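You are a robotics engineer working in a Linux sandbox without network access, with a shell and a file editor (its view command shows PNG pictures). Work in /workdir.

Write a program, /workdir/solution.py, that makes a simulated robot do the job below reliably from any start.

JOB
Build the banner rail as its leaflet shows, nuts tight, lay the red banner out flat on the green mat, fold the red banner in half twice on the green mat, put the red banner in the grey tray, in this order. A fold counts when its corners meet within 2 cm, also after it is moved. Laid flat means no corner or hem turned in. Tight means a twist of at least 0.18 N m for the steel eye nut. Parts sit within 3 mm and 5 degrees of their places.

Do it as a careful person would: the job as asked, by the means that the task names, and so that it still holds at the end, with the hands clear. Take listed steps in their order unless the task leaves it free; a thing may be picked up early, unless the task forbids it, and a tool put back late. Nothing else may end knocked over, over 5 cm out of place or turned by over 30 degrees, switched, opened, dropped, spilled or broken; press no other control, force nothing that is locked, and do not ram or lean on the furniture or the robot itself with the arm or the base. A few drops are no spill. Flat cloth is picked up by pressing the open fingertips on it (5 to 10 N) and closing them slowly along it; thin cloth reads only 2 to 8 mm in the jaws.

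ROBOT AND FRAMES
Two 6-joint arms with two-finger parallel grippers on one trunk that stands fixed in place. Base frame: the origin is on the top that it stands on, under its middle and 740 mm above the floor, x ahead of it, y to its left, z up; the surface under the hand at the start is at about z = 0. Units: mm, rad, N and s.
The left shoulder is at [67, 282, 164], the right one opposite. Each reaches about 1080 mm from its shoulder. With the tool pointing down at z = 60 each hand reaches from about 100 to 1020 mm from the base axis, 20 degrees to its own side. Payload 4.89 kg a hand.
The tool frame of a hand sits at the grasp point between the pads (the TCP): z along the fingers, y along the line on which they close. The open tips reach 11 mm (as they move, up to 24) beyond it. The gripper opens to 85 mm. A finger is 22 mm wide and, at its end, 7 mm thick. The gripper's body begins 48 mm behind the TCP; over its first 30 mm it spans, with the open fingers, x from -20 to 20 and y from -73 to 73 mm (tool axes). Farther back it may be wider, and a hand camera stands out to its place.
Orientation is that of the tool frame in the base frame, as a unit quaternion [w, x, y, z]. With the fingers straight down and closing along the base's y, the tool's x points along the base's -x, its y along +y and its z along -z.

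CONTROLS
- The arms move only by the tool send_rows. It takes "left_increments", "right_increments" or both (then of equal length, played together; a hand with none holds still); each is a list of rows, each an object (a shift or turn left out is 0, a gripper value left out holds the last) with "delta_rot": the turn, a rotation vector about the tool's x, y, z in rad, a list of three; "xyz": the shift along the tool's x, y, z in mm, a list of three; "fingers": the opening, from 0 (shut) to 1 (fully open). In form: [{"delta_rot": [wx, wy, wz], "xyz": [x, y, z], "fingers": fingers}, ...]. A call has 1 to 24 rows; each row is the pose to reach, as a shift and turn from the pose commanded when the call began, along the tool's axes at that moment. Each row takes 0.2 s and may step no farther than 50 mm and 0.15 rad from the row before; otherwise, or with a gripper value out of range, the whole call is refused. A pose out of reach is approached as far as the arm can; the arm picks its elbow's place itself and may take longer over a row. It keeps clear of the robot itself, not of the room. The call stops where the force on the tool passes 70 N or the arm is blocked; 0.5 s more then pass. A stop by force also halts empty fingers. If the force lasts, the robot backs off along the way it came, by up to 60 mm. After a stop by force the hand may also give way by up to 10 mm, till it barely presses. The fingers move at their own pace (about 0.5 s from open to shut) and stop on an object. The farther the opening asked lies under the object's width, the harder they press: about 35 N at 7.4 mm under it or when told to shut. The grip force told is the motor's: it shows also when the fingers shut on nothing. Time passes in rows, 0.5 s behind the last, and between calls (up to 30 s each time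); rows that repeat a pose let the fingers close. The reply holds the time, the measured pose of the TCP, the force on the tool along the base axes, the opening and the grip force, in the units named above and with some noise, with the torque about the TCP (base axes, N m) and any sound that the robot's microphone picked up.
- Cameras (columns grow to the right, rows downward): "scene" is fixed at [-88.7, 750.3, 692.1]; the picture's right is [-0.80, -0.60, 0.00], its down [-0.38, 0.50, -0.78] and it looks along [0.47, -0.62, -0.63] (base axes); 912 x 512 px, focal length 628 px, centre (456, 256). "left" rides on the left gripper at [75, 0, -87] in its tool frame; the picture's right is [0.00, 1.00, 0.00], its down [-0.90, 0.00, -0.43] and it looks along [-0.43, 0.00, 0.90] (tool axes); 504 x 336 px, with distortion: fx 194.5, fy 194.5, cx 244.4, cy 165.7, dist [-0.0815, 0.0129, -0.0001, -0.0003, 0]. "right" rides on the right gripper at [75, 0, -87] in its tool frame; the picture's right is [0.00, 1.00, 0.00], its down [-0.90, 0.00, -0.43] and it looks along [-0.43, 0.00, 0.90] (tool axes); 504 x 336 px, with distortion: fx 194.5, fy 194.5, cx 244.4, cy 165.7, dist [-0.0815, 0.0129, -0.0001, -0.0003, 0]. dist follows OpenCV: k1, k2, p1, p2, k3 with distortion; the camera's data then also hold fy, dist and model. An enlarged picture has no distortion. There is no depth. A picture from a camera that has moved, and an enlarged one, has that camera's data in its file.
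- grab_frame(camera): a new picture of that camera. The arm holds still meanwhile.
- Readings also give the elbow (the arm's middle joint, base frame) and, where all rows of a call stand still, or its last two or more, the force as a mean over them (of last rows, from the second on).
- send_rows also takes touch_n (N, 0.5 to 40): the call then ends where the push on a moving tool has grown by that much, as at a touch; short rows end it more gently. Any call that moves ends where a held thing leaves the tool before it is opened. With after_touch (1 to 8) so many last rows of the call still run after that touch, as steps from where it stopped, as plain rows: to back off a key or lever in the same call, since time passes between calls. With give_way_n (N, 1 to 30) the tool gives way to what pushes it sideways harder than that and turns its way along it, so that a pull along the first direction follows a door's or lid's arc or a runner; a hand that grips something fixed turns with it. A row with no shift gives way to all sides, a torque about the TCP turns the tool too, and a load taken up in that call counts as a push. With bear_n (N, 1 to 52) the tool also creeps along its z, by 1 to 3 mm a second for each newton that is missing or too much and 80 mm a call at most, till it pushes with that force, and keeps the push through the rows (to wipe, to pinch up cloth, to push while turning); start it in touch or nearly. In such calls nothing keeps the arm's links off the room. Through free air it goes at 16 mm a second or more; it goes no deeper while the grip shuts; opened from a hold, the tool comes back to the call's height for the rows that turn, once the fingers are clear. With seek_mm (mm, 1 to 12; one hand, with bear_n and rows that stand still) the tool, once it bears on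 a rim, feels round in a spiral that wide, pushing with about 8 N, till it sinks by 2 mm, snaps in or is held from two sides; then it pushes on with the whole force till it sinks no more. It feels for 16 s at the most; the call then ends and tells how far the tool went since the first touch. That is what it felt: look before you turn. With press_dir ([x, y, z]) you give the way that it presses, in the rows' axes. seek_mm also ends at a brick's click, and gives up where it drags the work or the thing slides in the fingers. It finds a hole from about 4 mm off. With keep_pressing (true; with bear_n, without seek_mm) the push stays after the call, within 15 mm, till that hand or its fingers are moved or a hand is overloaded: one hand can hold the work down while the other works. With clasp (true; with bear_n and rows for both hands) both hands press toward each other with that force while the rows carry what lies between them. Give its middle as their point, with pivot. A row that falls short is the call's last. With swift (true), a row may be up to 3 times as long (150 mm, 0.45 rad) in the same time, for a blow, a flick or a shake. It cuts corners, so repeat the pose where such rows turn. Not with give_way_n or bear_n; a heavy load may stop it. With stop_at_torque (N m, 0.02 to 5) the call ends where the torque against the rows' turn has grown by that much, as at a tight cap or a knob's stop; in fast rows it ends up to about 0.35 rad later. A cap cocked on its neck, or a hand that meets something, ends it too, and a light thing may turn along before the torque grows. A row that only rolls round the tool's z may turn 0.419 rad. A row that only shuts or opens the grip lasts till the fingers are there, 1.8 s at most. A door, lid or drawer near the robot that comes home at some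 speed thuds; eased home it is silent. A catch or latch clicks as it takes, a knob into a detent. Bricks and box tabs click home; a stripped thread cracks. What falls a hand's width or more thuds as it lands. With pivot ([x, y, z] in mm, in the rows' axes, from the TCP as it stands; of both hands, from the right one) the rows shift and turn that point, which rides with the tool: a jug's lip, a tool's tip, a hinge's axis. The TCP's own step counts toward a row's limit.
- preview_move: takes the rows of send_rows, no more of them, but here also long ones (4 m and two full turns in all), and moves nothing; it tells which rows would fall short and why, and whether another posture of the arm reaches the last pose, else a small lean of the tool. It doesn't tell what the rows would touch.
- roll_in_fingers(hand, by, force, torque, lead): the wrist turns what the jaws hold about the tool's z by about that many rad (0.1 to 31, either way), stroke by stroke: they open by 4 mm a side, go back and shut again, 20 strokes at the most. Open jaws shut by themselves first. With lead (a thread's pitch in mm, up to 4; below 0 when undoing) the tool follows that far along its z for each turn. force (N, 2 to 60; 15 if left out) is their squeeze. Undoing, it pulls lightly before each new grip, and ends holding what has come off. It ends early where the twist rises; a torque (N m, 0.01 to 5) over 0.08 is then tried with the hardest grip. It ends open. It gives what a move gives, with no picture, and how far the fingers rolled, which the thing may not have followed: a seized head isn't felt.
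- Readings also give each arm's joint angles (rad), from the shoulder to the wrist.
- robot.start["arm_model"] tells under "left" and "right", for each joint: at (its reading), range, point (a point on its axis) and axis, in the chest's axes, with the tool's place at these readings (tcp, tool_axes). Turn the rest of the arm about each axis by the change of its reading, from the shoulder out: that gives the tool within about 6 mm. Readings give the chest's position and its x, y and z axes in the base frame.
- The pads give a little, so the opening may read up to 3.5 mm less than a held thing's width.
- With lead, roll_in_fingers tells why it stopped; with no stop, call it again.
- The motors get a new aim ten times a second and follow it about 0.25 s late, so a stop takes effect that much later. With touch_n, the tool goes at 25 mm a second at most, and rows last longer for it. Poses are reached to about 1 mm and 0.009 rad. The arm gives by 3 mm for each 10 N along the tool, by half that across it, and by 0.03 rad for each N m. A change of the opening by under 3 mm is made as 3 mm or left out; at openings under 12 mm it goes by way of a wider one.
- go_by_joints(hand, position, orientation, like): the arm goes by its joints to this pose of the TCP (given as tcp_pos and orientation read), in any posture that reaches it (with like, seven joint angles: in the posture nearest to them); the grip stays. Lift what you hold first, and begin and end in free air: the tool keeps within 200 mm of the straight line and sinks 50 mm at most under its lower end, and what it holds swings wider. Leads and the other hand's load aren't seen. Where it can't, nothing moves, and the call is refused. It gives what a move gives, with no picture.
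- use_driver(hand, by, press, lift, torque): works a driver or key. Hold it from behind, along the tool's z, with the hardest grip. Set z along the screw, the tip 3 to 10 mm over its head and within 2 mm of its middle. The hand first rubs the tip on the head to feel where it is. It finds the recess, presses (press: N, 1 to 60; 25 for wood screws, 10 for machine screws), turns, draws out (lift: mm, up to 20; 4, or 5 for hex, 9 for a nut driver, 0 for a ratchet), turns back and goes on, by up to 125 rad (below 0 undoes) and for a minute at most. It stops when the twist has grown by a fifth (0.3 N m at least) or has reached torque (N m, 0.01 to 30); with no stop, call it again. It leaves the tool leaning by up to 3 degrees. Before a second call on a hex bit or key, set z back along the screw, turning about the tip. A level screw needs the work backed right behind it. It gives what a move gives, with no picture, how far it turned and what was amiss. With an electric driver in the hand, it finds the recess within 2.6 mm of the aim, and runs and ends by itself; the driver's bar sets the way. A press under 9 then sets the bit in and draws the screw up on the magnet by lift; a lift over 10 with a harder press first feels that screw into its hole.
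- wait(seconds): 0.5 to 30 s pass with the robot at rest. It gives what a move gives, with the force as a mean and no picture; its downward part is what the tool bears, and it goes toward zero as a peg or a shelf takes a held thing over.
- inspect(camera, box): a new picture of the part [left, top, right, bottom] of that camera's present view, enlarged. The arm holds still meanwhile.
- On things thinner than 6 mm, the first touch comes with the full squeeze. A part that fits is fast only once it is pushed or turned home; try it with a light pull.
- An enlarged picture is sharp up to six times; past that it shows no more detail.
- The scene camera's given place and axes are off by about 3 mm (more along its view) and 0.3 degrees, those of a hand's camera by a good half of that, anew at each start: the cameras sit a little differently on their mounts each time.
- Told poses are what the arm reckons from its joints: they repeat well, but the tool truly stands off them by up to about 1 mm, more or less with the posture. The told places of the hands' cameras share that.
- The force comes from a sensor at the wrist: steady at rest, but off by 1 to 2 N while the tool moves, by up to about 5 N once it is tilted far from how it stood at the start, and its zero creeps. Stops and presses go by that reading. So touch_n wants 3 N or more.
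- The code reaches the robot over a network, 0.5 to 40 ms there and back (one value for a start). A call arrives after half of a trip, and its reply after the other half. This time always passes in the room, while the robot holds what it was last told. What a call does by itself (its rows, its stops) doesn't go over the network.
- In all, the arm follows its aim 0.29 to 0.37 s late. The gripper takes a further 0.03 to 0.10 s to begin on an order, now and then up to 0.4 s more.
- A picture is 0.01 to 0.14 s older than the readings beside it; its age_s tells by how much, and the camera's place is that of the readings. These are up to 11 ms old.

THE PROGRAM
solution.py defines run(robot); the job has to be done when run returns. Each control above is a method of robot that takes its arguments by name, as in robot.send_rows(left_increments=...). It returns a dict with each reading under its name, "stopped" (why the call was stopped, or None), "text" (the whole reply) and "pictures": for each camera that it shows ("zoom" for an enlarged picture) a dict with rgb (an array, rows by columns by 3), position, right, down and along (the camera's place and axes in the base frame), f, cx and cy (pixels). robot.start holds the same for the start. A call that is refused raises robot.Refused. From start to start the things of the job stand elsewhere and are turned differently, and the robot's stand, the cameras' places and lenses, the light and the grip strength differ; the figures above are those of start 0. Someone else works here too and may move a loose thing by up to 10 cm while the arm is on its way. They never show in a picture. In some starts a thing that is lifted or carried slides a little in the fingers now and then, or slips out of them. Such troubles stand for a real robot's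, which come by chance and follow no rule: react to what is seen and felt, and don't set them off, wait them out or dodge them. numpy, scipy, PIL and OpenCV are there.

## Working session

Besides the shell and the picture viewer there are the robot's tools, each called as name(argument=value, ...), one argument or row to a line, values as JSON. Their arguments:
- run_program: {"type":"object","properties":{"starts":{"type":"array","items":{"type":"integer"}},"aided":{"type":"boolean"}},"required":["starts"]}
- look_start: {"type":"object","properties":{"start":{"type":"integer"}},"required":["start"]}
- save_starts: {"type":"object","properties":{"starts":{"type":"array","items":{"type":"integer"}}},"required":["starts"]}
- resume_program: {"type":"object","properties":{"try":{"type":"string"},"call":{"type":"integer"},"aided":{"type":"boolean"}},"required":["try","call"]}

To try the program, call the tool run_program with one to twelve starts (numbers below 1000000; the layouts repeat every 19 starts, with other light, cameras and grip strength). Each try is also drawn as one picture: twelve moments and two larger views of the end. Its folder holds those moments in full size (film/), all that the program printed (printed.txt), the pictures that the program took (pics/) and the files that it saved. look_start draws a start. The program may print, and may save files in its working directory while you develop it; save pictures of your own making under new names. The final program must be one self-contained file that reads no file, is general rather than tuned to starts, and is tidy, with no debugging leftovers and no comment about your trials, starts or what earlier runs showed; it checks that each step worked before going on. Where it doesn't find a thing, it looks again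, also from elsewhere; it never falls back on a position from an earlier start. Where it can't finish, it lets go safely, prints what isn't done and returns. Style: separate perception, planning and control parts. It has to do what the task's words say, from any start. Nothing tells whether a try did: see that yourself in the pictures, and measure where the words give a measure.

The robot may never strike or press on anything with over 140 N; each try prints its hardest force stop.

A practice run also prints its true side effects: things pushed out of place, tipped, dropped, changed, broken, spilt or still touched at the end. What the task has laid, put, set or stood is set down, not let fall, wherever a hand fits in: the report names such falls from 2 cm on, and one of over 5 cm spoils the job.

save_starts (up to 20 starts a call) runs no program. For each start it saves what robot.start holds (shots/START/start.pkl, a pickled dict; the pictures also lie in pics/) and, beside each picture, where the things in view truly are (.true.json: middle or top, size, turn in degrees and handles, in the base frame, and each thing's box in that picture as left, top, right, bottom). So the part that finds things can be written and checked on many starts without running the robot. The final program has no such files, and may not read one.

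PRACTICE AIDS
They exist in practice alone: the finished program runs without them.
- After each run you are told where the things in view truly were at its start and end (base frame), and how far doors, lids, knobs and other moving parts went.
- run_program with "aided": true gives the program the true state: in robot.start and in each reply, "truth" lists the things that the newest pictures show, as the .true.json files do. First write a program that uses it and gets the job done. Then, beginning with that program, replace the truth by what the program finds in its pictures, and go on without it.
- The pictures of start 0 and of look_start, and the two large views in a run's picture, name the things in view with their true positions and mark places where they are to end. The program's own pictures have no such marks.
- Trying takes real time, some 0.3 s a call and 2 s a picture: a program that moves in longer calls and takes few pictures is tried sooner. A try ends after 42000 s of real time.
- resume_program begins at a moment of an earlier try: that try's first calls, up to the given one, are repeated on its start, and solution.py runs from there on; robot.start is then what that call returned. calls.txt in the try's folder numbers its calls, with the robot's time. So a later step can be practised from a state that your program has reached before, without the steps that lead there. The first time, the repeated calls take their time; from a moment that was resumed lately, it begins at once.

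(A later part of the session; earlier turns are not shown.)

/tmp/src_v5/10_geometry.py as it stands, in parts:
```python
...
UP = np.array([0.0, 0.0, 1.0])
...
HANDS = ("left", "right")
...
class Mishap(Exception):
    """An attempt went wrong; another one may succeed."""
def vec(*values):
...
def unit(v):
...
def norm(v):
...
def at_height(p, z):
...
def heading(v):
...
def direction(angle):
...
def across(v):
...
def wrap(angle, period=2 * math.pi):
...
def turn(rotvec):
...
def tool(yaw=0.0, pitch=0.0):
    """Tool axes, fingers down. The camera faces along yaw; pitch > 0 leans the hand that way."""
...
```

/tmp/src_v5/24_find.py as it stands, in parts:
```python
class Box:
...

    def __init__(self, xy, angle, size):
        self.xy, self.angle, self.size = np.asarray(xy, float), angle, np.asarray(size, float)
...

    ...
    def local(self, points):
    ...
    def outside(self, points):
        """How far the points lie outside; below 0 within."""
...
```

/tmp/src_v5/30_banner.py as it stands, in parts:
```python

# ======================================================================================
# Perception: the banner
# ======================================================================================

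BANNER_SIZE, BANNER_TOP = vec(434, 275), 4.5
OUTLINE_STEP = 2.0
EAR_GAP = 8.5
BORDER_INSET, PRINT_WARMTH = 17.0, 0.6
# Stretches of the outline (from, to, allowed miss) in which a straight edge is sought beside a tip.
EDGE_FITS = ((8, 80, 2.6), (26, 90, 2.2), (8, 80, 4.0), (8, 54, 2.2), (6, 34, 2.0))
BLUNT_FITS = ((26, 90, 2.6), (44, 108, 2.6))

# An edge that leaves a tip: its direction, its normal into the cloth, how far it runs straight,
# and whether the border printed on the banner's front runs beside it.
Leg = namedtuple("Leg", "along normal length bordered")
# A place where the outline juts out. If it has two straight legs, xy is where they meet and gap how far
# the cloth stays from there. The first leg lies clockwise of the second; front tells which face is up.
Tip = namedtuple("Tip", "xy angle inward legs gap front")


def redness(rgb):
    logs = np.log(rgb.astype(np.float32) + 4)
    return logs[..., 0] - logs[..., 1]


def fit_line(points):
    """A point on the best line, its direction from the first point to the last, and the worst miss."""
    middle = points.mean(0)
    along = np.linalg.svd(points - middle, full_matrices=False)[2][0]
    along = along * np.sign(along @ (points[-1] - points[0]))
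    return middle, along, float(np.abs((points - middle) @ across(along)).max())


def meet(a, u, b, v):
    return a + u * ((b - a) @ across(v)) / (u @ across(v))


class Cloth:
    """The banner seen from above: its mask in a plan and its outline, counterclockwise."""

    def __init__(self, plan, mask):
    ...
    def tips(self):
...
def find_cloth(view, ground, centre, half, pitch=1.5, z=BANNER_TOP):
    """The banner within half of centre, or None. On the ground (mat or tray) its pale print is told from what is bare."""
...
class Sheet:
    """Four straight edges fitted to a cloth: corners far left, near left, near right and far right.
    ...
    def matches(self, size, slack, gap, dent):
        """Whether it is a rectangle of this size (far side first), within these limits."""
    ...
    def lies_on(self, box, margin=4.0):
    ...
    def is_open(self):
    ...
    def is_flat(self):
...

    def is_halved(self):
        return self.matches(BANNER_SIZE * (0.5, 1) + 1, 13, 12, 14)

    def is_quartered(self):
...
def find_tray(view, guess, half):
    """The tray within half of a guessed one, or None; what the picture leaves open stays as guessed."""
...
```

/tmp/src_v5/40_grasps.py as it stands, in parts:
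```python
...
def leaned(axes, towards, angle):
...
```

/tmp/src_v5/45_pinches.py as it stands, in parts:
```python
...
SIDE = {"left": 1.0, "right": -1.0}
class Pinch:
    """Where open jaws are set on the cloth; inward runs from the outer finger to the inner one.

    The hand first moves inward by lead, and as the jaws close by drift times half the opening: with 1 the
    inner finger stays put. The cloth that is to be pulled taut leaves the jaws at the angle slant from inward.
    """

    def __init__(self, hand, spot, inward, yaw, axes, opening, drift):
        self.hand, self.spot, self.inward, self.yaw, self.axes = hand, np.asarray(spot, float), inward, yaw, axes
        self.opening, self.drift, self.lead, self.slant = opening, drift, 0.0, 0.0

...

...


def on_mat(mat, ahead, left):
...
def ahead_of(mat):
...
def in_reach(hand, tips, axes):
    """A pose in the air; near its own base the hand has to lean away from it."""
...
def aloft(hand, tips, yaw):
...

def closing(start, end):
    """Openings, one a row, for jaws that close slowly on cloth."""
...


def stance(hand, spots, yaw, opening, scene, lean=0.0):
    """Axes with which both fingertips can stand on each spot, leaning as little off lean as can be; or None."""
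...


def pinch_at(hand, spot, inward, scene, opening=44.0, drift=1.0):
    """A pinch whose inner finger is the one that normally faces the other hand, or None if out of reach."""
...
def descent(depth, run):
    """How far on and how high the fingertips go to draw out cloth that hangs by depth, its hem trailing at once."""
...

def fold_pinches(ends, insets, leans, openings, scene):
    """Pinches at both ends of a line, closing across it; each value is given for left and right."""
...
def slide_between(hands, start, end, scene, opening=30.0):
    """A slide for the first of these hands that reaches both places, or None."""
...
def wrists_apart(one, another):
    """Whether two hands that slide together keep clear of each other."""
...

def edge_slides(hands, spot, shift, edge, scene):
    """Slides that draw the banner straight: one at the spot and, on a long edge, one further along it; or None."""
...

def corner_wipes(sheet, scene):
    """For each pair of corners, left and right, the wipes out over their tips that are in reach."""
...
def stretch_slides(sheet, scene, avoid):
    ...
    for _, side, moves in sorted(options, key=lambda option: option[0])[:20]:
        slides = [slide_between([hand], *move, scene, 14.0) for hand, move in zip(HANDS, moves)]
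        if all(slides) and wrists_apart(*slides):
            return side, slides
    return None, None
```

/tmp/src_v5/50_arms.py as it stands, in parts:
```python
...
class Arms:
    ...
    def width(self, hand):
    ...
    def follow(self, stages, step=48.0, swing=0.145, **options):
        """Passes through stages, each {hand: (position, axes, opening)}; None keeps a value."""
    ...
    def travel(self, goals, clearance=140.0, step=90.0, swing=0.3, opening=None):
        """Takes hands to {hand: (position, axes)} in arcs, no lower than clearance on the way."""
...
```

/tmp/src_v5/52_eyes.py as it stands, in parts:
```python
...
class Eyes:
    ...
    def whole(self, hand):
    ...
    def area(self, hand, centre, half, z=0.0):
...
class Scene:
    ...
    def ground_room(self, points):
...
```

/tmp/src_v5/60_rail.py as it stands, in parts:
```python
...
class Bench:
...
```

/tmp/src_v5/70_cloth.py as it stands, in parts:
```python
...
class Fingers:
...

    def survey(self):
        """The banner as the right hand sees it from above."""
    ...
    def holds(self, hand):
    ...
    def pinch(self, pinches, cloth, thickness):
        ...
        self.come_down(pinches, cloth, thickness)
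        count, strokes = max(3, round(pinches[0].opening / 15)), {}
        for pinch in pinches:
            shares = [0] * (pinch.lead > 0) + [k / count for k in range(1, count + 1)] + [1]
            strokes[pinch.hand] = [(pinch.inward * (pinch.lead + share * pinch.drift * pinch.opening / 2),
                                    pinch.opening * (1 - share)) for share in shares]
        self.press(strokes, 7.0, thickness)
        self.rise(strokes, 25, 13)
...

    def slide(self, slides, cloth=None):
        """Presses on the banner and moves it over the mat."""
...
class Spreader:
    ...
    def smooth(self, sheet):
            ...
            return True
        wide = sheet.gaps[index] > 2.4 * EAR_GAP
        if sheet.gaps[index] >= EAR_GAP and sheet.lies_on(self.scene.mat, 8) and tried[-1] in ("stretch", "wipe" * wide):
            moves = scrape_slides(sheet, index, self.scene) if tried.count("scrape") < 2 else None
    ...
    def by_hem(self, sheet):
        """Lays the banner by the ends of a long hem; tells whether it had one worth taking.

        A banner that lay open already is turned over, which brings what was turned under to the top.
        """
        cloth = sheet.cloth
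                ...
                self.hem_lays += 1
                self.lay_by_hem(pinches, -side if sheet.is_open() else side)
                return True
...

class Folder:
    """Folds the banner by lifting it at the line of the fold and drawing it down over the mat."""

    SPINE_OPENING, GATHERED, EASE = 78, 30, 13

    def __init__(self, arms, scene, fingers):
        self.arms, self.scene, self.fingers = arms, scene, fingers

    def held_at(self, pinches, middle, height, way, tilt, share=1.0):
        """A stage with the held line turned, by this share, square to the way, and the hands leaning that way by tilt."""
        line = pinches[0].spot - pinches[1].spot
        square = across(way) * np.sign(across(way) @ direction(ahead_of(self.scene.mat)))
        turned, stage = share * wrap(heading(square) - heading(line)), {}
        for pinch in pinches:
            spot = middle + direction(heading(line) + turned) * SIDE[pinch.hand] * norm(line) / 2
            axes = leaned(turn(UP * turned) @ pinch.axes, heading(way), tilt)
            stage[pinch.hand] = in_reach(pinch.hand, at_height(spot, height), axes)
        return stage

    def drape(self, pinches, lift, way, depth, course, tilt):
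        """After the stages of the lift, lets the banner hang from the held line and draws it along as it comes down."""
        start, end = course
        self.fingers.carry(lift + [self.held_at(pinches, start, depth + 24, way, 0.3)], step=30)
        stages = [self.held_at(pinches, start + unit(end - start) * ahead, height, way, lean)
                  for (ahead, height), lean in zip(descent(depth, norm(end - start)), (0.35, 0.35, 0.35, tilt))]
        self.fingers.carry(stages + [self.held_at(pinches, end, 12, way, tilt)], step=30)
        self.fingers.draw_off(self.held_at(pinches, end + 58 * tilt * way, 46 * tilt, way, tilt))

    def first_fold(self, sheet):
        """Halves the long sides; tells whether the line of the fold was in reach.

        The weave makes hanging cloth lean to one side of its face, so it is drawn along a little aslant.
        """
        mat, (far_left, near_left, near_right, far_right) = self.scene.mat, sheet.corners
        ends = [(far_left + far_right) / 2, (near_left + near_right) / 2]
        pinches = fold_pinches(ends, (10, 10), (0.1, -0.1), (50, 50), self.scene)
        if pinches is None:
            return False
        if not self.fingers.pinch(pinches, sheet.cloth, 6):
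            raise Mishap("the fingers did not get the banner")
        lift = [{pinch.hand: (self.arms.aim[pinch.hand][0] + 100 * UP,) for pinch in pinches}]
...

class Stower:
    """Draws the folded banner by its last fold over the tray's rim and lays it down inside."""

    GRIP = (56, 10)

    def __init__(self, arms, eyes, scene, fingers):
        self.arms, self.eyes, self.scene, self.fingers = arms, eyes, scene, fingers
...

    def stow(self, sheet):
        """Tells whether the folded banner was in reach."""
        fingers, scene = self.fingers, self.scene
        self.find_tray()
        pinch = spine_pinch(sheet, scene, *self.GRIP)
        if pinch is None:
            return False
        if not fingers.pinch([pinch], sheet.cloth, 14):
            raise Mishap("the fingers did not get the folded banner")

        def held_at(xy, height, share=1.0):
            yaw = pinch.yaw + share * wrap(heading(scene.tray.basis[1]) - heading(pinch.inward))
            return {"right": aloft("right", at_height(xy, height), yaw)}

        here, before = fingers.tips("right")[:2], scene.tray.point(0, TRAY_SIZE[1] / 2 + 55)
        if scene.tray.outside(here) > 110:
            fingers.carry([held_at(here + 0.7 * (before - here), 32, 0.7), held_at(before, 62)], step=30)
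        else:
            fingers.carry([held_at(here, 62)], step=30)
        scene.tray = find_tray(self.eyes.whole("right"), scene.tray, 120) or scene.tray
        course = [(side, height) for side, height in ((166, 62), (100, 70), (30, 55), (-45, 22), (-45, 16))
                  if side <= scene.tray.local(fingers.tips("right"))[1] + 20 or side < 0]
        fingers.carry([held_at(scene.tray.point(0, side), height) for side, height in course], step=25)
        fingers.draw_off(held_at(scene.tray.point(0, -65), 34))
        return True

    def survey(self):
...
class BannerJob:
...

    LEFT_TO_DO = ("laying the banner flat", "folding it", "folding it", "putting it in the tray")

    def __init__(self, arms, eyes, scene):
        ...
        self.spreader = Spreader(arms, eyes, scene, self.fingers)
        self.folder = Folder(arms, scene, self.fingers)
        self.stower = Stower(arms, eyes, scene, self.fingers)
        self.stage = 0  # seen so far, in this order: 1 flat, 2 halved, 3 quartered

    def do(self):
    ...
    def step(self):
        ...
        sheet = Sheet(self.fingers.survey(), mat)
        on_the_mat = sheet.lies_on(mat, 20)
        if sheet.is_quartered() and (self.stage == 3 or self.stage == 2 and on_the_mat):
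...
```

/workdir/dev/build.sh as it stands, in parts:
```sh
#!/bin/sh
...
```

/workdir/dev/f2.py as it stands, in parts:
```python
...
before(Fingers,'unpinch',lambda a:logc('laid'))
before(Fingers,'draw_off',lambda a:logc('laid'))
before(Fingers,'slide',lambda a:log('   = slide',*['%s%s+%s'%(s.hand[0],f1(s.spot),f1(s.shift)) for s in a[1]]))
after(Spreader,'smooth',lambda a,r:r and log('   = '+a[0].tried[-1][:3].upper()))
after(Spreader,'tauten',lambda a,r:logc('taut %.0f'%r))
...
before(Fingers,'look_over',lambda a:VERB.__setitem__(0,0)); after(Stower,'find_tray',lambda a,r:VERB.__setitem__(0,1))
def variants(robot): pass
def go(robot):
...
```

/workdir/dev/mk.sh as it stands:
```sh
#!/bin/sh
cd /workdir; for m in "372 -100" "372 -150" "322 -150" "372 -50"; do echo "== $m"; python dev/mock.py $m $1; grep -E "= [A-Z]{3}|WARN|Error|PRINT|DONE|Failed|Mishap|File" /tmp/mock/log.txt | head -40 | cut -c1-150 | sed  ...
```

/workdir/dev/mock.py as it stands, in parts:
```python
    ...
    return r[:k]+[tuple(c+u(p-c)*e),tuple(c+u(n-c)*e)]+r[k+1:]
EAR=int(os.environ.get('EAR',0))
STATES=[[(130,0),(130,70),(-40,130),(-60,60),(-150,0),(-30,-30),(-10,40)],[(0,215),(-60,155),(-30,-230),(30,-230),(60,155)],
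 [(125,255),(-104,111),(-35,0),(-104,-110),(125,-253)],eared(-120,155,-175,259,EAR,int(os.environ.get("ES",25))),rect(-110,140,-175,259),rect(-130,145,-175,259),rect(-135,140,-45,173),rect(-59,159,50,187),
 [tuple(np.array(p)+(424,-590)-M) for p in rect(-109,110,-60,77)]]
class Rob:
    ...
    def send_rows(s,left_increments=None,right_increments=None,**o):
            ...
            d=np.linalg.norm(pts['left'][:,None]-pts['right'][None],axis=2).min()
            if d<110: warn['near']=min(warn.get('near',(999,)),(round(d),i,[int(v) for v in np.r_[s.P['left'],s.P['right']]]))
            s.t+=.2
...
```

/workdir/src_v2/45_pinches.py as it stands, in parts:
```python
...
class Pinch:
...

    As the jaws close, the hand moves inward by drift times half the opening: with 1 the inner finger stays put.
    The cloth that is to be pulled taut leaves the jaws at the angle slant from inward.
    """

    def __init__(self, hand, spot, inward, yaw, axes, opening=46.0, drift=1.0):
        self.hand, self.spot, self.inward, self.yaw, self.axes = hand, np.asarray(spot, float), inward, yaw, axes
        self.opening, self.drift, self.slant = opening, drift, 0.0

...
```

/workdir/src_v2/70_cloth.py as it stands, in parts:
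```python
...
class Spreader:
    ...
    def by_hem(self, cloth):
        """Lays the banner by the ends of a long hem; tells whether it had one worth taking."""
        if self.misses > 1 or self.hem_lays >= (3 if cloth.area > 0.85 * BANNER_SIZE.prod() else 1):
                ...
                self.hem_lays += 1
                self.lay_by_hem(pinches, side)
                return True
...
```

```bash
cd /workdir; python - <<'EOF'
import re
p='src/45_pinches.py'; s=open(p).read()
a=s.index('def closing(start, end):'); b=s.index('def stance(')
s=s[:a]+s[b:]
a=s.index('def fold_pinches('); b=s.index('# ======================================================================================\n# Planning: sliding')
s=s[:a]+'''# ======================================================================================
# Planning: the two folds
# ======================================================================================

FOLD_OPENING = 50.0
FOLD_INSETS = (10.0, 37.0)  # of the left and the right hand's pinch from the far and the near hem
HALF_HANG = (BANNER_SIZE[0] - FOLD_OPENING) / 2


def fold_pinches(sheet, scene):
    """Pinches at both ends of the line that halves the long sides, closing across it; None if out of reach."""
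    far, near = (sheet.corners[0] + sheet.corners[3]) / 2, (sheet.corners[1] + sheet.corners[2]) / 2
    pinches, ahead = [], unit(far - near)
    for hand, end, inset in zip(HANDS, (far, near), FOLD_INSETS):
        inward = -SIDE[hand] * ahead
        axes = stance(hand, [end + inward * inset], heading(ahead), FOLD_OPENING, scene, 0.1 * SIDE[hand])
        if axes is None:
            return None
        pinches.append(Pinch(hand, end + inward * inset, across(inward), heading(ahead), axes, FOLD_OPENING, 0.0))
    return pinches


def no_flatter_than(axes, lean):
    """The axes, raised until the hand leans by no more than this."""
    return leaned(axes, heading(axes[:2, 2]), max(0.0, math.acos(np.clip(-axes[2, 2], -1, 1)) - lean))


class Flap:
    """The far half of the halved banner, whose end of the first fold the left hand still holds.

    It turns about a hinge through the banner's middle. With the hinge aslant, through the loose corners, its
    edge slopes up for the right hand to clamp. Places are given along that edge from the corners, and inward.
    """

    CLAMPED = (57.0, 25.0)
    EAR_RISE, BULGE = 8.0, 13.0

    def __init__(self, far, near, held):
        self.origin, self.half = at_height(far, BANNER_TOP), norm(near - far) / 2
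        self.inward = at_height(unit(near - far), 0)
        self.along = np.cross(self.inward, UP)
        self.places = {"left": vec(self.along @ (held - self.origin), self.inward @ (held - self.origin)),
                       "right": vec(*self.CLAMPED)}

    def turned(self, slant, angle):
        return turn(-angle * (math.cos(slant) * self.along + math.sin(slant) * self.inward))

    def point(self, place, slant, angle):
        middle = self.half * (self.along + self.inward)
        return self.origin + middle + self.turned(slant, angle) @ (place[0] * self.along + place[1] * self.inward - middle)

    def left(self, slant, angle, rise, lean, slack=0.0):
        axes = no_flatter_than(self.turned(slant, angle) @ np.column_stack([self.inward, -UP, -self.along]), lean)
        return in_reach("left", self.point(self.places["left"] - (slack, 0), slant, angle) + rise * UP, axes)

    def right(self, slant, angle, rise, bulge=0.0):
        axes = self.turned(slant, min(angle, 0.55 * angle + 0.7, 2.12)) @ np.column_stack([-self.along, UP, self.inward])
        return in_reach("right", self.point(self.places["right"], slant, angle) + rise * UP - bulge * axes[:, 1], axes)

    def raising(self):
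        """Stages in which the left hand stands the corner up."""
        return [{"left": self.left(math.pi / 4, angle, self.EAR_RISE, lean)} for angle, lean in ((0.5, 0.7), (1.05, 0.8), (math.pi / 2, 0.8))]

    def clamping(self):
        return self.right(math.pi / 4, math.pi / 2, self.EAR_RISE, self.BULGE)

    def turning(self):
        """Stages in which both hands stand the whole half up and lay it over; on the way down it may sag."""
        course = [(0.52, math.pi / 2, 6, 0.95), (0.26, math.pi / 2, 4, 1.0), (0, math.pi / 2, 4, 1.0), (0, 1.96, -4, 0.95),
                  (0, 2.36, -12, 0.85), (0, 2.75, -8, 0.7), (0, math.pi, 9, 0.6)]
        return [{"left": self.left(slant, angle, rise + 4 * (angle > 3), lean, 6 - 4 * (angle > 3)),
                 "right": self.right(slant, angle, rise, 12 * slant)} for slant, angle, rise, lean in course]


def flange_pinch(sheet, scene, opening=52.0, depth=30.0):
    """A pinch that takes all four layers by their faces where the first fold was left standing; None if out of reach."""
    far_left, near_left, near_right, far_right = sheet.corners
    if sheet.sides[0] < sheet.sides[1]:
        return None
    inward = unit(near_right - near_left)
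    spot = near_right - inward * (BANNER_SIZE[0] / 2 - depth + opening / 2) + across(inward) * FOLD_INSETS[1]
    return pinch_at("right", spot, inward, scene, opening)


'''+s[b:]
a=s.index('def edge_slides('); b=s.index('def corner_wipes(')
s=s[:a]+'''def slide_pair(hands, moves, scene, opening=30.0):
    """Slides for two hands, each with its start and end, or None if they cannot be made together."""
    slides = [slide_between([hand], *move, scene, opening) for hand, move in zip(hands, moves)]
    return slides if all(slides) and wrists_apart(*slides) else None


def edge_slides(hands, spot, edge, move_at, scene):
    """Slides at the spot and, on a long edge, at another one further along it; or None."""
    if norm(edge) < BANNER_SIZE.mean():
        slide = slide_between(hands, *move_at(spot), scene)
        return slide and [slide]
    pairs = (slide_pair(hands, [move_at(spot), move_at(spot + share * edge)], scene) for share in (0.83, 0.75, 0.67, 0.6, 0.53))
    return next(filter(None, pairs), None)


def swung(points, centre, shift, angle):
    return centre + shift + (points - centre) @ turn(UP * angle)[:2, :2].T


def scrape_slides(sheet, index, scene):
    """Slides that take a corner which is turned under out past the mat's edge, and others that bring it back.

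    The turned piece drops behind the edge and catches there. Where room is short, the next corner lags behind.
    """
    corner, ear, steps = sheet.corners[index], 1.41 * sheet.gaps[index], np.arange(200, 0, -4.0)
    hands = HANDS if index < 2 else HANDS[::-1]
    for behind, beside, lag in ((index ^ 1, 3 - index, 0), (3 - index, index ^ 1, 0), (index ^ 1, 3 - index, 0.5),
                                (index ^ 1, 3 - index, 1)):
        out, edge = unit(corner - sheet.corners[behind]), sheet.corners[beside] - corner
        past = scene.mat.outside(corner + steps[:, None] * out)
        for step in steps[(past > ear + 8) & (past < ear + 22)]:
            motion = corner, step * out, -lag * step * (out @ across(edge)) / norm(edge) ** 2
            if scene.ground_room(swung(corner + np.linspace(0, 1, 12)[:, None] * edge, *motion)).min() > -4:
                moves = [edge_slides(hands, corner - out * (ear + 30) + unit(edge) * 40, edge,
                                     lambda spot: (spot, swung(spot, *motion)), scene),
                         edge_slides(hands, sheet.corners[behind] + out * 45 + unit(edge) * 35, edge,
                                     lambda spot: (swung(spot, *motion), spot - 5 * out), scene)]
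                if all(moves):
                    return moves
    return None


def placing_slides(sheet, scene):
    """Slides at the ends of a long side that bring the banner square onto the mat, or None."""
    left, back = scene.mat.local(sheet.corners.mean(0))
    goals = [on_mat(scene.mat, i * BANNER_SIZE[1] / 2, np.clip(left, 0, 40) + j * BANNER_SIZE[0] / 2)
             for i, j in ((1, 1), (-1, 1), (-1, -1), (1, -1))]
    for inset in (25, 50, 75):
        for pair in ((0, 3), (1, 2)) if back > 0 else ((1, 2), (0, 3)):
            moves = [[corners[k] + (inset + 0.7 * sheet.gaps[k]) * unit(corners[3 - k] - corners[k])
                      + (25 + 0.7 * sheet.gaps[k]) * unit(corners[k ^ 1] - corners[k])
                      for corners in (sheet.corners, goals)] for k in pair]
            slides = slide_pair(HANDS, moves, scene)
            if slides:
                return slides
    return None


'''+s[b:]
s=s.replace('''        slides = [slide_between([hand], *move, scene, 14.0) for hand, move in zip(HANDS, moves)]
        if all(slides) and wrists_apart(*slides):
            return side, slides''','''        slides = slide_pair(HANDS, moves, scene, 14.0)
        if slides:
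            return side, slides''')
s=s.replace('''    The hand first moves inward by lead, and as the jaws close by drift times half the opening: with 1 the
    inner finger stays put. The cloth that is to be pulled taut leaves the jaws at the angle slant from inward.
''','''    As the jaws close, the hand moves inward by drift times half the opening: with 1 the inner finger
    stays put. The cloth that is to be pulled taut leaves the jaws at the angle slant from inward.
''').replace('self.opening, self.drift, self.lead, self.slant = opening, drift, 0.0, 0.0','self.opening, self.drift, self.slant = opening, drift, 0.0')
open(p,'w').write(s)

p='src/70_cloth.py'; s=open(p).read()
s=s.replace('''        count, strokes = max(3, round(pinches[0].opening / 15)), {}
        for pinch in pinches:
            shares = [0] * (pinch.lead > 0) + [k / count for k in range(1, count + 1)] + [1]
            strokes[pinch.hand] = [(pinch.inward * (pinch.lead + share * pinch.drift * pinch.opening / 2),
                                    pinch.opening * (1 - share)) for share in shares]
''','''        count = max(3, round(pinches[0].opening / 15))
        strokes = {pinch.hand: [(pinch.inward * share * pinch.drift * pinch.opening / 2, pinch.opening * (1 - share))
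                                for share in [*np.arange(1, count + 1) / count, 1]] for pinch in pinches}
''')
s=s.replace('''    def slide(self, slides, cloth=None):''','''    def back_off(self, hand):
        """Eases the jaws and backs them straight off the cloth, which leaves the held ridge standing."""
        position, axes = self.arms.aim[hand]
        self.arms.follow([{hand: (position + 3 * UP, None, 16), "rows": 2}, {hand: (position + 3 * UP - 45 * axes[:, 2],)},
                          {hand: (position + 40 * UP - 45 * axes[:, 2], None, 38)}], step=25)

    def slide(self, slides, cloth=None):''')
s=s.replace('''        wide = sheet.gaps[index] > 2.4 * EAR_GAP
''','''        if not sheet.lies_on(self.scene.mat, 8):
            slides = placing_slides(sheet, self.scene) if tried.count("place") < 3 else None
            if slides:
                tried.append("place")
                self.fingers.slide(slides, sheet.cloth)
            return bool(slides)
        wide = sheet.gaps[index] > 2.4 * EAR_GAP
''').replace('''if sheet.gaps[index] >= EAR_GAP and sheet.lies_on(self.scene.mat, 8) and tried[-1] in ("stretch", "wipe" * wide):''','''if sheet.gaps[index] >= EAR_GAP and (tried[-1] == "stretch" or wide and tried[-1] != "scrape"):''')
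s=s.replace('''        """Lays the banner by the ends of a long hem; tells whether it had one worth taking.

        A banner that lay open already is turned over, which brings what was turned under to the top.
        """''','''        """Lays the banner by the ends of a long hem; tells whether it had one worth taking."""''').replace('self.lay_by_hem(pinches, -side if sheet.is_open() else side)','self.lay_by_hem(pinches, side)')
a=s.index('class Folder:'); b=s.index('class Stower:')
s=s[:a]+'''class Folder:
    """Hangs the banner by its middle and lays it down halved, then turns its far half over onto the near one."""

    FLANGE_LEAN = -0.3

    def __init__(self, arms, eyes, scene, fingers):
        self.arms, self.eyes, self.scene, self.fingers = arms, eyes, scene, fingers

    def fold(self, sheet):
        """Tells whether the flat banner was in reach."""
        pinches = fold_pinches(sheet, self.scene)
        if pinches:
            self.first_fold(sheet, pinches)
            self.second_fold(self.find_flap())
        return bool(pinches)

    def held_at(self, pinches, middle, height, tilt):
        """A stage with the held line across the mat and the hands leaning to the left by tilt."""
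        mat, line, stage = self.scene.mat, pinches[0].spot - pinches[1].spot, {}
        for pinch in pinches:
            spot = middle + direction(ahead_of(mat)) * (SIDE[pinch.hand] * norm(line) + FOLD_INSETS[1] - FOLD_INSETS[0]) / 2
            axes = leaned(turn(UP * wrap(ahead_of(mat) - heading(line))) @ pinch.axes, mat.angle, tilt)
            stage[pinch.hand] = in_reach(pinch.hand, at_height(spot, height), axes)
        return stage

    def first_fold(self, sheet, pinches):
        """Ends with the fold between the arms, its far end in the left hand and its near end standing up.

        The weave makes hanging cloth lean to one side of its face, so it is drawn along a little aslant.
        """
        mat, fingers = self.scene.mat, self.fingers
        if not fingers.pinch(pinches, sheet.cloth, 6):
            raise Mishap("the fingers did not get the banner")
        slant, left = (1 if sheet.front else -1), np.clip(mat.local(vec(mat.xy[0], 20))[0], 30, 220)
        start, end, depth = on_mat(mat, -30 * slant, left - 275), on_mat(mat, 20 * slant, left), HALF_HANG + 8
        fingers.carry([{pinch.hand: (self.arms.aim[pinch.hand][0] + 100 * UP,) for pinch in pinches},
                       self.held_at(pinches, start, depth + 24, 0.3)], step=30)
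        stages = [self.held_at(pinches, start + unit(end - start) * ahead, height, tilt)
                  for (ahead, height), tilt in zip(descent(depth, norm(end - start)), (0.35, 0.35, 0.35, 0.6))]
        fingers.carry(stages + [self.held_at(pinches, end, 12, 0.6)], step=30)
        fingers.carry([{"right": self.held_at(pinches, end, 13, self.FLANGE_LEAN)["right"]}])
        fingers.back_off("right")

    def find_flap(self):
        """Looks at the halved banner and sees that its loose hems lie on one another."""
        mat, held = self.scene.mat, self.fingers.tips("left")
        middle = held[:2] - 128 * direction(ahead_of(mat)) - 100 * mat.basis[0]
        self.arms.travel({"right": aloft("right", at_height(middle - 70 * mat.basis[0], 270), ahead_of(mat))}, 140, opening=85)
        cloth = find_cloth(self.eyes.area("right", middle, vec(185, 160)), mat, middle, vec(185, 160))
        sheet = cloth and Sheet(cloth, mat)
        flap = sheet and Flap(sheet.corners[3], sheet.corners[2], held)
        if not (flap and sheet.has_even_hems() and norm(flap.places["left"] - (HALF_HANG, FOLD_INSETS[0])) < 20):
            raise Mishap("the first fold is not even")
        return flap

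    def second_fold(self, flap):
        """Ends with all four corners at the near right, and the first fold standing up at the left."""
        arms, fingers = self.arms, self.fingers
        fingers.carry(flap.raising(), step=30)
        position, axes = flap.clamping()
        arms.travel({"right": (position - 70 * axes[:, 2], axes)}, 140, opening=85)
        self.clamp(position)
        stages = flap.turning()
        fingers.carry(stages[:3], step=25)
        fingers.carry(stages[3:], step=25)
        position, axes = arms.aim["right"]
        fingers.draw_off({"right": (position + 32 * flap.inward + 25 * UP, axes)})
        fingers.back_off("left")

    def clamp(self, position):
        self.arms.follow([{"right": (position,)}] + [{"right": (None, None, opening)} for opening in (65, 45, 28, 12, 0, 0)], step=25)
        if self.arms.width("right") < 1.7:
            self.fingers.back_off("right")
            raise Mishap("the right hand did not get both layers")


'''+s[b:]
a=s.index('class Stower:'); b=s.index('    def __init__',a)
s=s[:a]+'''class Stower:
    """Hangs the folded banner by its first fold and lays it down along the tray."""

    GRIP = (52, 30)

'''+s[b:]
a=s.index('    def stow(self, sheet):'); b=s.index('    def survey(self):',a)
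s=s[:a]+'''    def stow(self, sheet):
        """Tells whether the folded banner was in reach."""
        fingers, scene = self.fingers, self.scene
        self.find_tray()
        pinch = flange_pinch(sheet, scene, *self.GRIP)
        if pinch is None:
            return False
        if not fingers.pinch([pinch], sheet.cloth, 22):
            raise Mishap("the fingers did not get the folded banner")
        here, side = fingers.tips("right")[:2], (sheet.cloth.centre - pinch.spot) @ across(pinch.inward)

        def over_tray(along, height, tilt):
            yaw = pinch.yaw + wrap(heading(-scene.tray.basis[0]) - heading(pinch.inward))
            return {"right": in_reach("right", at_height(scene.tray.point(along, side), height),
                                      leaned(tool(yaw), scene.tray.angle, tilt))}

        fingers.carry([{"right": aloft("right", at_height(here + pinch.inward * run, height), pinch.yaw)}
                       for run, height in ((25, 90), (85, 170), (170, 260))] + [over_tray(-60, 260, 0.1)], step=30)
        scene.tray = find_tray(self.eyes.whole("right"), scene.tray, 120) or scene.tray
        depth = HALF_HANG + 4
        fingers.carry([over_tray(-135, 250, 0.3), {"rows": 2}]
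                      + [over_tray(run - 135, height, 0.35) for run, height in descent(depth, 230)] + [over_tray(95, 18, 0.35)], step=25)
        fingers.draw_off(over_tray(115, 40, 0.35))
        return True

'''+s[b:]
s=s.replace('Folder(arms, scene, self.fingers)','Folder(arms, eyes, scene, self.fingers)')
s=s.replace('("laying the banner flat", "folding it", "folding it", "putting it in the tray")','("laying the banner flat", "folding it", "putting it in the tray")')
s=s.replace('1 flat, 2 halved, 3 quartered','1 flat, 2 quartered')
a=s.index('        on_the_mat = sheet.lies_on(mat, 20)'); b=s.index('        self.stage = 0\n        self.spreader.improve')
s=s[:a]+'''        if sheet.is_quartered() and (self.stage == 2 or self.stage == 1 and sheet.lies_on(mat, 20)):
            self.stage = 2
            if self.stower.stow(sheet):
                return self.is_stowed()
        elif sheet.is_flat() and sheet.lies_on(mat, 8) and self.spreader.tried:
            self.stage = 1
            if self.folder.fold(sheet):
                return False
'''+s[b:]
open(p,'w').write(s)

p='src/30_banner.py'; s=open(p).read()
s=s.replace('''    def is_halved(self):
        return self.matches(BANNER_SIZE * (0.5, 1) + 1, 13, 12, 14)
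''','''    def has_even_hems(self):
        """Whether the right side is as long, as straight and as sharp at its corners as a single short hem."""
        return abs(self.sides[3] - BANNER_SIZE[1]) < 13 and max(self.gaps[2:]) < 12 and self.dents[3] < 14
''')
open(p,'w').write(s)

p='dev/f2.py'; s=open(p).read()
s=s.replace("before(Fingers,'draw_off',lambda a:logc('laid'))","before(Fingers,'draw_off',lambda a:logc('laid'))\nbefore(Fingers,'back_off',lambda a:logc('laid'))\nafter(Folder,'find_flap',lambda a,r:log('   = flap',f1(r.origin),'half %.1f'%r.half,f1(r.places['left']),'P%.0f'%pairs()))")
s=s.replace("def variants(robot): pass",'''def shot(arms,tag,cams=('scene','left','right')):
    for cam in cams:
        r=arms.robot.grab_frame(camera=cam); cv2.imwrite('x_%03d_%s_%s.png'%(CALLN[0],tag,cam),np.asarray(r['pictures'][cam]['rgb'])[...,::-1])
def variants(robot): pass''')
open(p,'w').write(s)
EOF
cat dev/v2.py; cat dev/sc.py; sed -n 1,60p src/24_find.py | grep -n "class Box" -A28
```

```text
KEYS=[(545.5,320.5),(544.2,272.2),(573.0,318.3),(547.0,343.0),(547.8,261.7),(529.1,252.8),(535.5,343.2),(536.0,347.6),(559.7,336.6),(559.9,276.7),(559.9,317.5),(602.3,261.5)]
def variants(robot):
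    p=robot.start['right_tcp_pos']; i=int(np.argmin([abs(a-p[0])+abs(b-p[2]) for a,b in KEYS])); k,L=i%4,i//4
    Folder.SKEW=(0,20,35,50)[k]; Folder.OFFSET=(3,7)[(k+L)%2]; Folder.FOLD_OPENING=(76,76,66)[i%3]
    Stower.GRIP=((56,10),(56,0),(80,14),(40,0))[(k+L)%4]
    Q=[(0.06,20,-1),(0.11,10,-1),(0.11,20,0),(0.06,10,0)]; j=(k+2*L+L//2)%4
    V['mat']=[Q[j],Q[(j+1)%4]]; V['tray']=[Q[(j+2)%4],Q[(j+3)%4]]
    log('   = VAR%d:sk%d/o%d/w%d/%d,%d'%(i,Folder.SKEW,Folder.OFFSET,Folder.FOLD_OPENING,*Stower.GRIP))
import sys,glob,re
for R in sorted(glob.glob('/workdir/runs/%s_start*'%sys.argv[1]),key=lambda r:int(r.split('start')[1])):
    try: L=open(R+'/log.txt').read().splitlines()
    except Exception: continue
    out=[];t='0';n='0'
    for l in L:
        m=re.match(r'(\d+) ([\d.]+) ',l)
        if m: n,t=m.groups()
        if l.startswith('   = STEP survey'): out.append('#%s@%s:%s'%(n,t.split('.')[0],l.split()[-1]))
        elif re.match(r'   = [A-Z]{3}',l): out.append(l[5:])
        elif 'PRINT' in l: out.append('{%s:%s}'%(n,l.split('PRINT ')[1].replace('trying again: ','').replace('the ','')[:32]))
        elif 'STOP' in l and 'touch' not in l: out.append('STOP'+n)
        elif l.startswith(('DONE','real')): out.append(l[:9])
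        elif re.match(r'[\w.]*(Error|Failed|Mishap|Refused)\b',l): out.append('!!'+n+' '+l[:110])
    print(R.split('start')[1],' '.join(out))
3:class Box:
4-    """A level rectangle: centre, heading of its long side and size."""
5-
6-    def __init__(self, xy, angle, size):
7-        self.xy, self.angle, self.size = np.asarray(xy, float), angle, np.asarray(size, float)
8-        self.basis = np.array([direction(angle), across(direction(angle))])
9-
10-    def point(self, along, side=0.0):
11-        return self.xy + vec(along, side) @ self.basis
12-
13-    def local(self, points):
14-        return (np.asarray(points, float)[..., :2] - self.xy) @ self.basis.T
15-
16-    def outside(self, points):
17-        """How far the points lie outside; below 0 within."""
18-        return (np.abs(self.local(points)) - self.size / 2).max(-1)
19-
20-
21-def box_round(plan, mask):
22-    (x, y), size, degrees = cv2.minAreaRect(np.argwhere(mask)[:, ::-1].astype(np.float32))
23-    angle = heading(plan.basis[0]) + math.radians(degrees) + (math.pi / 2 if size[0] < size[1] else 0)
24-    return Box(plan.point((x, y)), wrap(angle, math.pi), (vec(max(size), min(size)) + 1) * plan.pitch)
25-
26-
27-def find_mat(views):
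28-    plans = [Plan(view, vec(380, 0), vec(450, 700), MAT_TOP, 2.0) for view in views]
29-    green = np.any([plan.seen & (plan.colours()[0] < -0.4) for plan in plans], 0)
30-    green = largest(morph(morph(green, cv2.MORPH_CLOSE, 2), cv2.MORPH_OPEN, 3))
31-    if green.any():
```

```bash
cd /workdir; python - <<'EOF'
p='dev/mock.py'; s=open(p).read()
s=s.replace("rect(-135,140,-45,173),rect(-59,159,50,187),","rect(-137+SL,138+SL,-172-M[1],45-M[1]),rect(-137+SL,SL,-172-M[1],38-M[1]),")
s=s.replace("EAR=int(","SL=-20\nEAR=int(")
s=s.replace("rect(-109,110,-60,77)","rect(-105,110,-68,69)")
s=s.replace("if d<110: warn","if d<float(os.environ.get('NEAR',110)): warn")
open(p,'w').write(s)
EOF
cat > dev/v3.py <<'EOF'
def variants(robot):
    p=robot.start['right_tcp_pos']; k=int(round(p[0]*10)+round(p[2]*10))%4
    Folder.FLANGE_LEAN=(-0.1,-0.4)[k%2]; Flap.EAR_RISE,Flap.BULGE=((6.,15.),(16.,11.))[k//2]
    log('   = VAR%d'%k)
before(Folder,'clamp',lambda a:shot(a[0].arms,'ear'))
after(Folder,'clamp',lambda a,r:shot(a[0].arms,'clamped',('scene','right')))
before(Fingers,'draw_off',lambda a:shot(a[0].arms,'laid'))
after(Folder,'second_fold',lambda a,r:shot(a[0].arms,'folded',('left',)))
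after(Fingers,'pinch',lambda a,r:a[3]==22 and shot(a[0].arms,'stowpinch',('scene','right')))
EOF
dev/build.sh f2 v3 && dev/mk.sh 3; cat /tmp/mock/log.txt | tail -60 | cut -c1-220
```

```text
== 372 -100
VAR0| 1.00|WIP| 1.00|STR| 0.91|STR| 1.00|FLAT|FOLD2|   WARN {'near': (81, 9, [376, -58, 155, 351, -149, 294])}|   WARN {'near': (59, 1, [376, -58, 155, 378, -148, 265])}|   WARN {'near': (75, 10, [228, 30, 46, 230, -114, 42])}|   WARN {'near': (76, 0, [225, 31, 37, 227, -114, 33])}|   WARN {'near': (102, 5, [225, 56, 114, 195, -114, 108])}|   WARN {'near': (109, 0, [233, 62, 143, 195, -114, 137])}| 0.24|STOW|END/S-1|DONE|
== 372 -150
VAR0| 1.00|WIP| 1.00|STR| 0.91|STR| 1.00|FLAT|FOLD2|   WARN {'near': (81, 9, [376, -58, 155, 351, -149, 293])}|   WARN {'near': (59, 1, [376, -58, 155, 378, -148, 265])}|   WARN {'near': (75, 10, [228, 30, 46, 230, -114, 42])}|   WARN {'near': (76, 0, [225, 31, 37, 227, -114, 33])}|   WARN {'near': (102, 5, [225, 56, 114, 195, -114, 108])}|   WARN {'near': (107, 0, [232, 61, 143, 195, -114, 137])}| 0.24|STOW|END/S-1|DONE|
== 322 -150
VAR0| 1.00|WIP| 1.00|STR| 0.91|STR| 1.00|FLAT|FOLD2|   WARN {'near': (81, 9, [326, -58, 155, 301, -149, 293])}|   WARN {'near': (58, 1, [326, -58, 155, 328, -148, 265])}|   WARN {'near': (72, 10, [178, 30, 46, 180, -114, 42])}|   WARN {'near': (74, 0, [175, 31, 37, 177, -114, 33])}|   WARN {'left reach': -9, 'near': (100, 5, [175, 55, 115, 145, -114, 108])}|   WARN {'left reach': -12, 'near': (106, 0, [183, 60, 144, 145, -114, 138])}| 0.24|STOW|   WARN {'right reach': -23}|END/S-1|DONE|
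== 372 -50
VAR0| 1.00|WIP| 1.00|STR| 0.91|STR| 1.00|FLAT|FOLD2|   WARN {'near': (81, 9, [376, -58, 155, 351, -149, 294])}|   WARN {'near': (59, 1, [376, -58, 155, 378, -148, 265])}|   WARN {'near': (75, 10, [228, 30, 46, 230, -114, 42])}|   WARN {'near': (76, 0, [225, 31, 37, 227, -114, 33])}|   WARN {'near': (102, 5, [225, 56, 114, 195, -114, 108])}|   WARN {'near': (110, 0, [234, 63, 143, 195, -114, 137])}| 0.24|STOW|END/S-1|DONE|
29 30.8 rise<slide  l(248.2,192.5,67.0) F(0.0,0.0,0.0) T0.00 j0.00 w14.0 r(248.2,-209.1,67.0) F(0.0,0.0,0.0) T0.00 j0.00 w14.0 
   = STR
30 32.7 look_over<survey  l(403.0,389.0,280.0) F(0.0,0.0,0.0) T0.00 j0.00 w44.0 r(353.0,-51.0,370.0) F(0.0,0.0,0.0) T0.00 j0.00 w44.0 
31   pic 010_survey
   = STEP survey area 1.00
   = sheet sides (433.5,273.0,433.5,273.0) gaps (1.7,1.7,1.6,1.7) dents (0.0,0.0,0.0,0.6) skew 0 (515.5,208.5) (242.5,208.5) (242.5,-225.0) (515.5,-225.0)
   = FLAT
   = pinch [l (505.5,-8.3) in-90 yaw0.00] [r (279.5,-8.3) in90 yaw0.00]
32 34.6 come_over<come_down  l(515.3,-8.3,100.5) F(0.0,0.0,0.0) T0.00 j0.00 w50.0 r(269.7,-8.2,100.5) F(0.0,0.0,0.0) T0.00 j0.00 w50.0 
33   pic 011_expect_unmoved
34 35.7 come_down<pinch  l(508.3,-8.3,30.5) F(0.0,0.0,0.0) T0.00 j0.00 w50.0 r(276.7,-8.2,30.5) F(0.0,0.0,0.0) T0.00 j0.00 w50.0 
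35 38.0 press<pinch bear_n=7 l(507.9,-8.3,26.9) F(0.0,0.0,0.0) T0.00 j0.00 w3.4 r(277.1,-8.2,26.9) F(0.0,0.0,0.0) T0.00 j0.00 w3.4 
36 38.9 rise<pinch  l(507.9,-8.3,51.9) F(0.0,0.0,0.0) T0.00 j0.00 w3.4 r(277.1,-8.2,51.9) F(0.0,0.0,0.0) T0.00 j0.00 w3.4 
37 42.0 carry<first_fold  l(531.9,-247.9,246.8) F(0.0,0.0,0.0) T0.00 j0.00 w3.4 r(301.1,-247.9,246.8) F(0.0,0.0,0.0) T0.00 j0.00 w3.4 
38 45.3 carry<first_fold  l(481.9,33.5,31.7) F(0.0,0.0,0.0) T0.00 j0.00 w3.4 r(251.1,33.5,31.7) F(0.0,0.0,0.0) T0.00 j0.00 w3.4 
39 46.8 carry<first_fold  r(251.1,17.6,36.8) F(0.0,0.0,0.0) T0.00 j0.00 w3.4 
40 48.5 back_off<first_fold  r(246.6,13.1,121.3) F(0.0,0.0,0.0) T0.00 j0.00 w38.0 
41 49.8 find_flap<fold  r(351.5,-150.0,294.0) F(0.0,0.0,0.0) T0.00 j0.00 w85.0 
42   pic 012_find_flap
   = sheet sides (216.0,274.5,216.0,274.5) gaps (1.8,1.5,1.6,1.7) dents (0.0,0.0,0.0,0.0) skew 0 (489.5,44.5) (215.0,44.5) (215.0,-171.5) (489.5,-171.5)
   = flap (489.5,-171.5,4.5) half 137.2 (191.5,10.0) P-1
   = FOLD2
   WARN {'near': (81, 9, [376, -58, 155, 351, -149, 294])}
43 52.3 carry<second_fold  l(376.7,-58.7,155.8) F(0.0,0.0,0.0) T0.00 j0.00 w3.4 
   WARN {'near': (59, 1, [376, -58, 155, 378, -148, 265])}
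44 54.8 second_fold<fold  r(506.4,-166.6,99.5) F(0.0,0.0,0.0) T0.00 j0.00 w85.0 
45 57.1 clamp<second_fold  r(471.2,-131.8,50.0) F(0.0,0.0,0.0) T0.00 j0.00 w3.4 
46 59.4 carry<second_fold  l(352.2,34.2,148.7) F(0.0,0.0,0.0) T0.00 j0.00 w3.4 r(352.4,-114.5,144.7) F(0.0,0.0,0.0) T0.00 j0.00 w3.4 
   WARN {'near': (75, 10, [228, 30, 46, 230, -114, 42])}
47 62.3 carry<second_fold  l(225.0,31.6,37.3) F(0.0,0.0,0.0) T0.00 j0.00 w3.4 r(227.5,-114.5,34.0) F(0.0,0.0,0.0) T0.00 j0.00 w3.4 
   WARN {'near': (76, 0, [225, 31, 37, 227, -114, 33])}
48 64.0 draw_off<second_fold  r(195.5,-114.5,109.0) F(0.0,0.0,0.0) T0.00 j0.00 w38.0 
   WARN {'near': (102, 5, [225, 56, 114, 195, -114, 108])}
49 65.7 back_off<second_fold  l(225.0,57.0,114.4) F(0.0,0.0,0.0) T0.00 j0.00 w38.0 
   WARN {'near': (110, 0, [234, 63, 143, 195, -114, 137])}
50 68.6 look_over<survey  l(403.0,389.0,280.0) F(0.0,0.0,0.0) T0.00 j0.00 w44.0 r(313.0,-241.0,254.0) F(0.0,0.0,0.0) T0.00 j0.00 w44.0 
51 69.9 look_over<survey  l(403.0,389.0,280.0) F(0.0,0.0,0.0) T0.00 j0.00 w44.0 r(353.0,-51.0,370.0) F(0.0,0.0,0.0) T0.00 j0.00 w44.0 
52   pic 013_survey
   = STEP survey area 0.24
   = sheet sides (208.5,136.5,208.9,136.5) gaps (1.6,1.6,1.7,1.5) dents (0.0,0.0,0.0,1.1) skew 0 (352.0,37.5) (215.5,37.5) (215.5,-171.4) (352.0,-171.0)
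   = STOW
53 72.0 look_over<find_tray  l(403.0,389.0,280.0) F(0.0,0.0,0.0) T0.00 j0.00 w44.0 r(462.7,-581.4,340.0) F(0.0,0.0,0.0) T0.00 j0.00 w44.0 
54   pic 014_find_tray
   = pinch [r (252.5,41.6) in-90 yaw3.14]
55 74.9 come_over<come_down  l(403.0,389.0,280.0) F(0.0,0.0,0.0) T0.00 j0.00 w52.0 r(252.5,41.6,99.2) F(0.0,0.0,0.0) T0.00 j0.00 w52.0 
56   pic 015_expect_unmoved
57 75.8 come_down<pinch  r(252.5,41.6,45.2) F(0.0,0.0,0.0) T0.00 j0.00 w52.0 
58 79.3 press<pinch bear_n=7 r(252.5,15.6,27.0) F(0.0,0.0,0.0) T0.00 j0.00 w3.4 
59 80.2 rise<pinch  r(252.5,15.6,52.0) F(0.0,0.0,0.0) T0.00 j0.00 w3.4 
60 85.5 carry<stow  r(352.3,-495.5,283.9) F(0.0,0.0,0.0) T0.00 j0.00 w3.4 
61 86.4 carry<stow  r(368.9,-552.3,283.9) F(0.0,0.0,0.0) T0.00 j0.00 w3.4 
62   pic 016_stow
63 91.1 carry<stow  r(529.7,-569.5,40.5) F(0.0,0.0,0.0) T0.00 j0.00 w3.4 
64 92.8 draw_off<stow  r(549.6,-571.6,112.5) F(0.0,0.0,0.0) T0.00 j0.00 w38.0 
65 94.7 look_over<survey  l(403.0,389.0,280.0) F(0.0,0.0,0.0) T0.00 j0.00 w44.0 r(473.7,-589.8,300.0) F(0.0,0.0,0.0) T0.00 j0.00 w44.0 
66   pic 017_survey
   = END/S-1
   = sheet sides (210.0,134.1,210.0,133.9) gaps (1.4,1.2,1.5,1.2) dents (1.6,0.0,1.2,0.0) skew 0 (531.1,-656.6) (531.1,-522.5) (321.1,-522.2) (321.1,-656.1)
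DONE
real 2.1267244815826416
```

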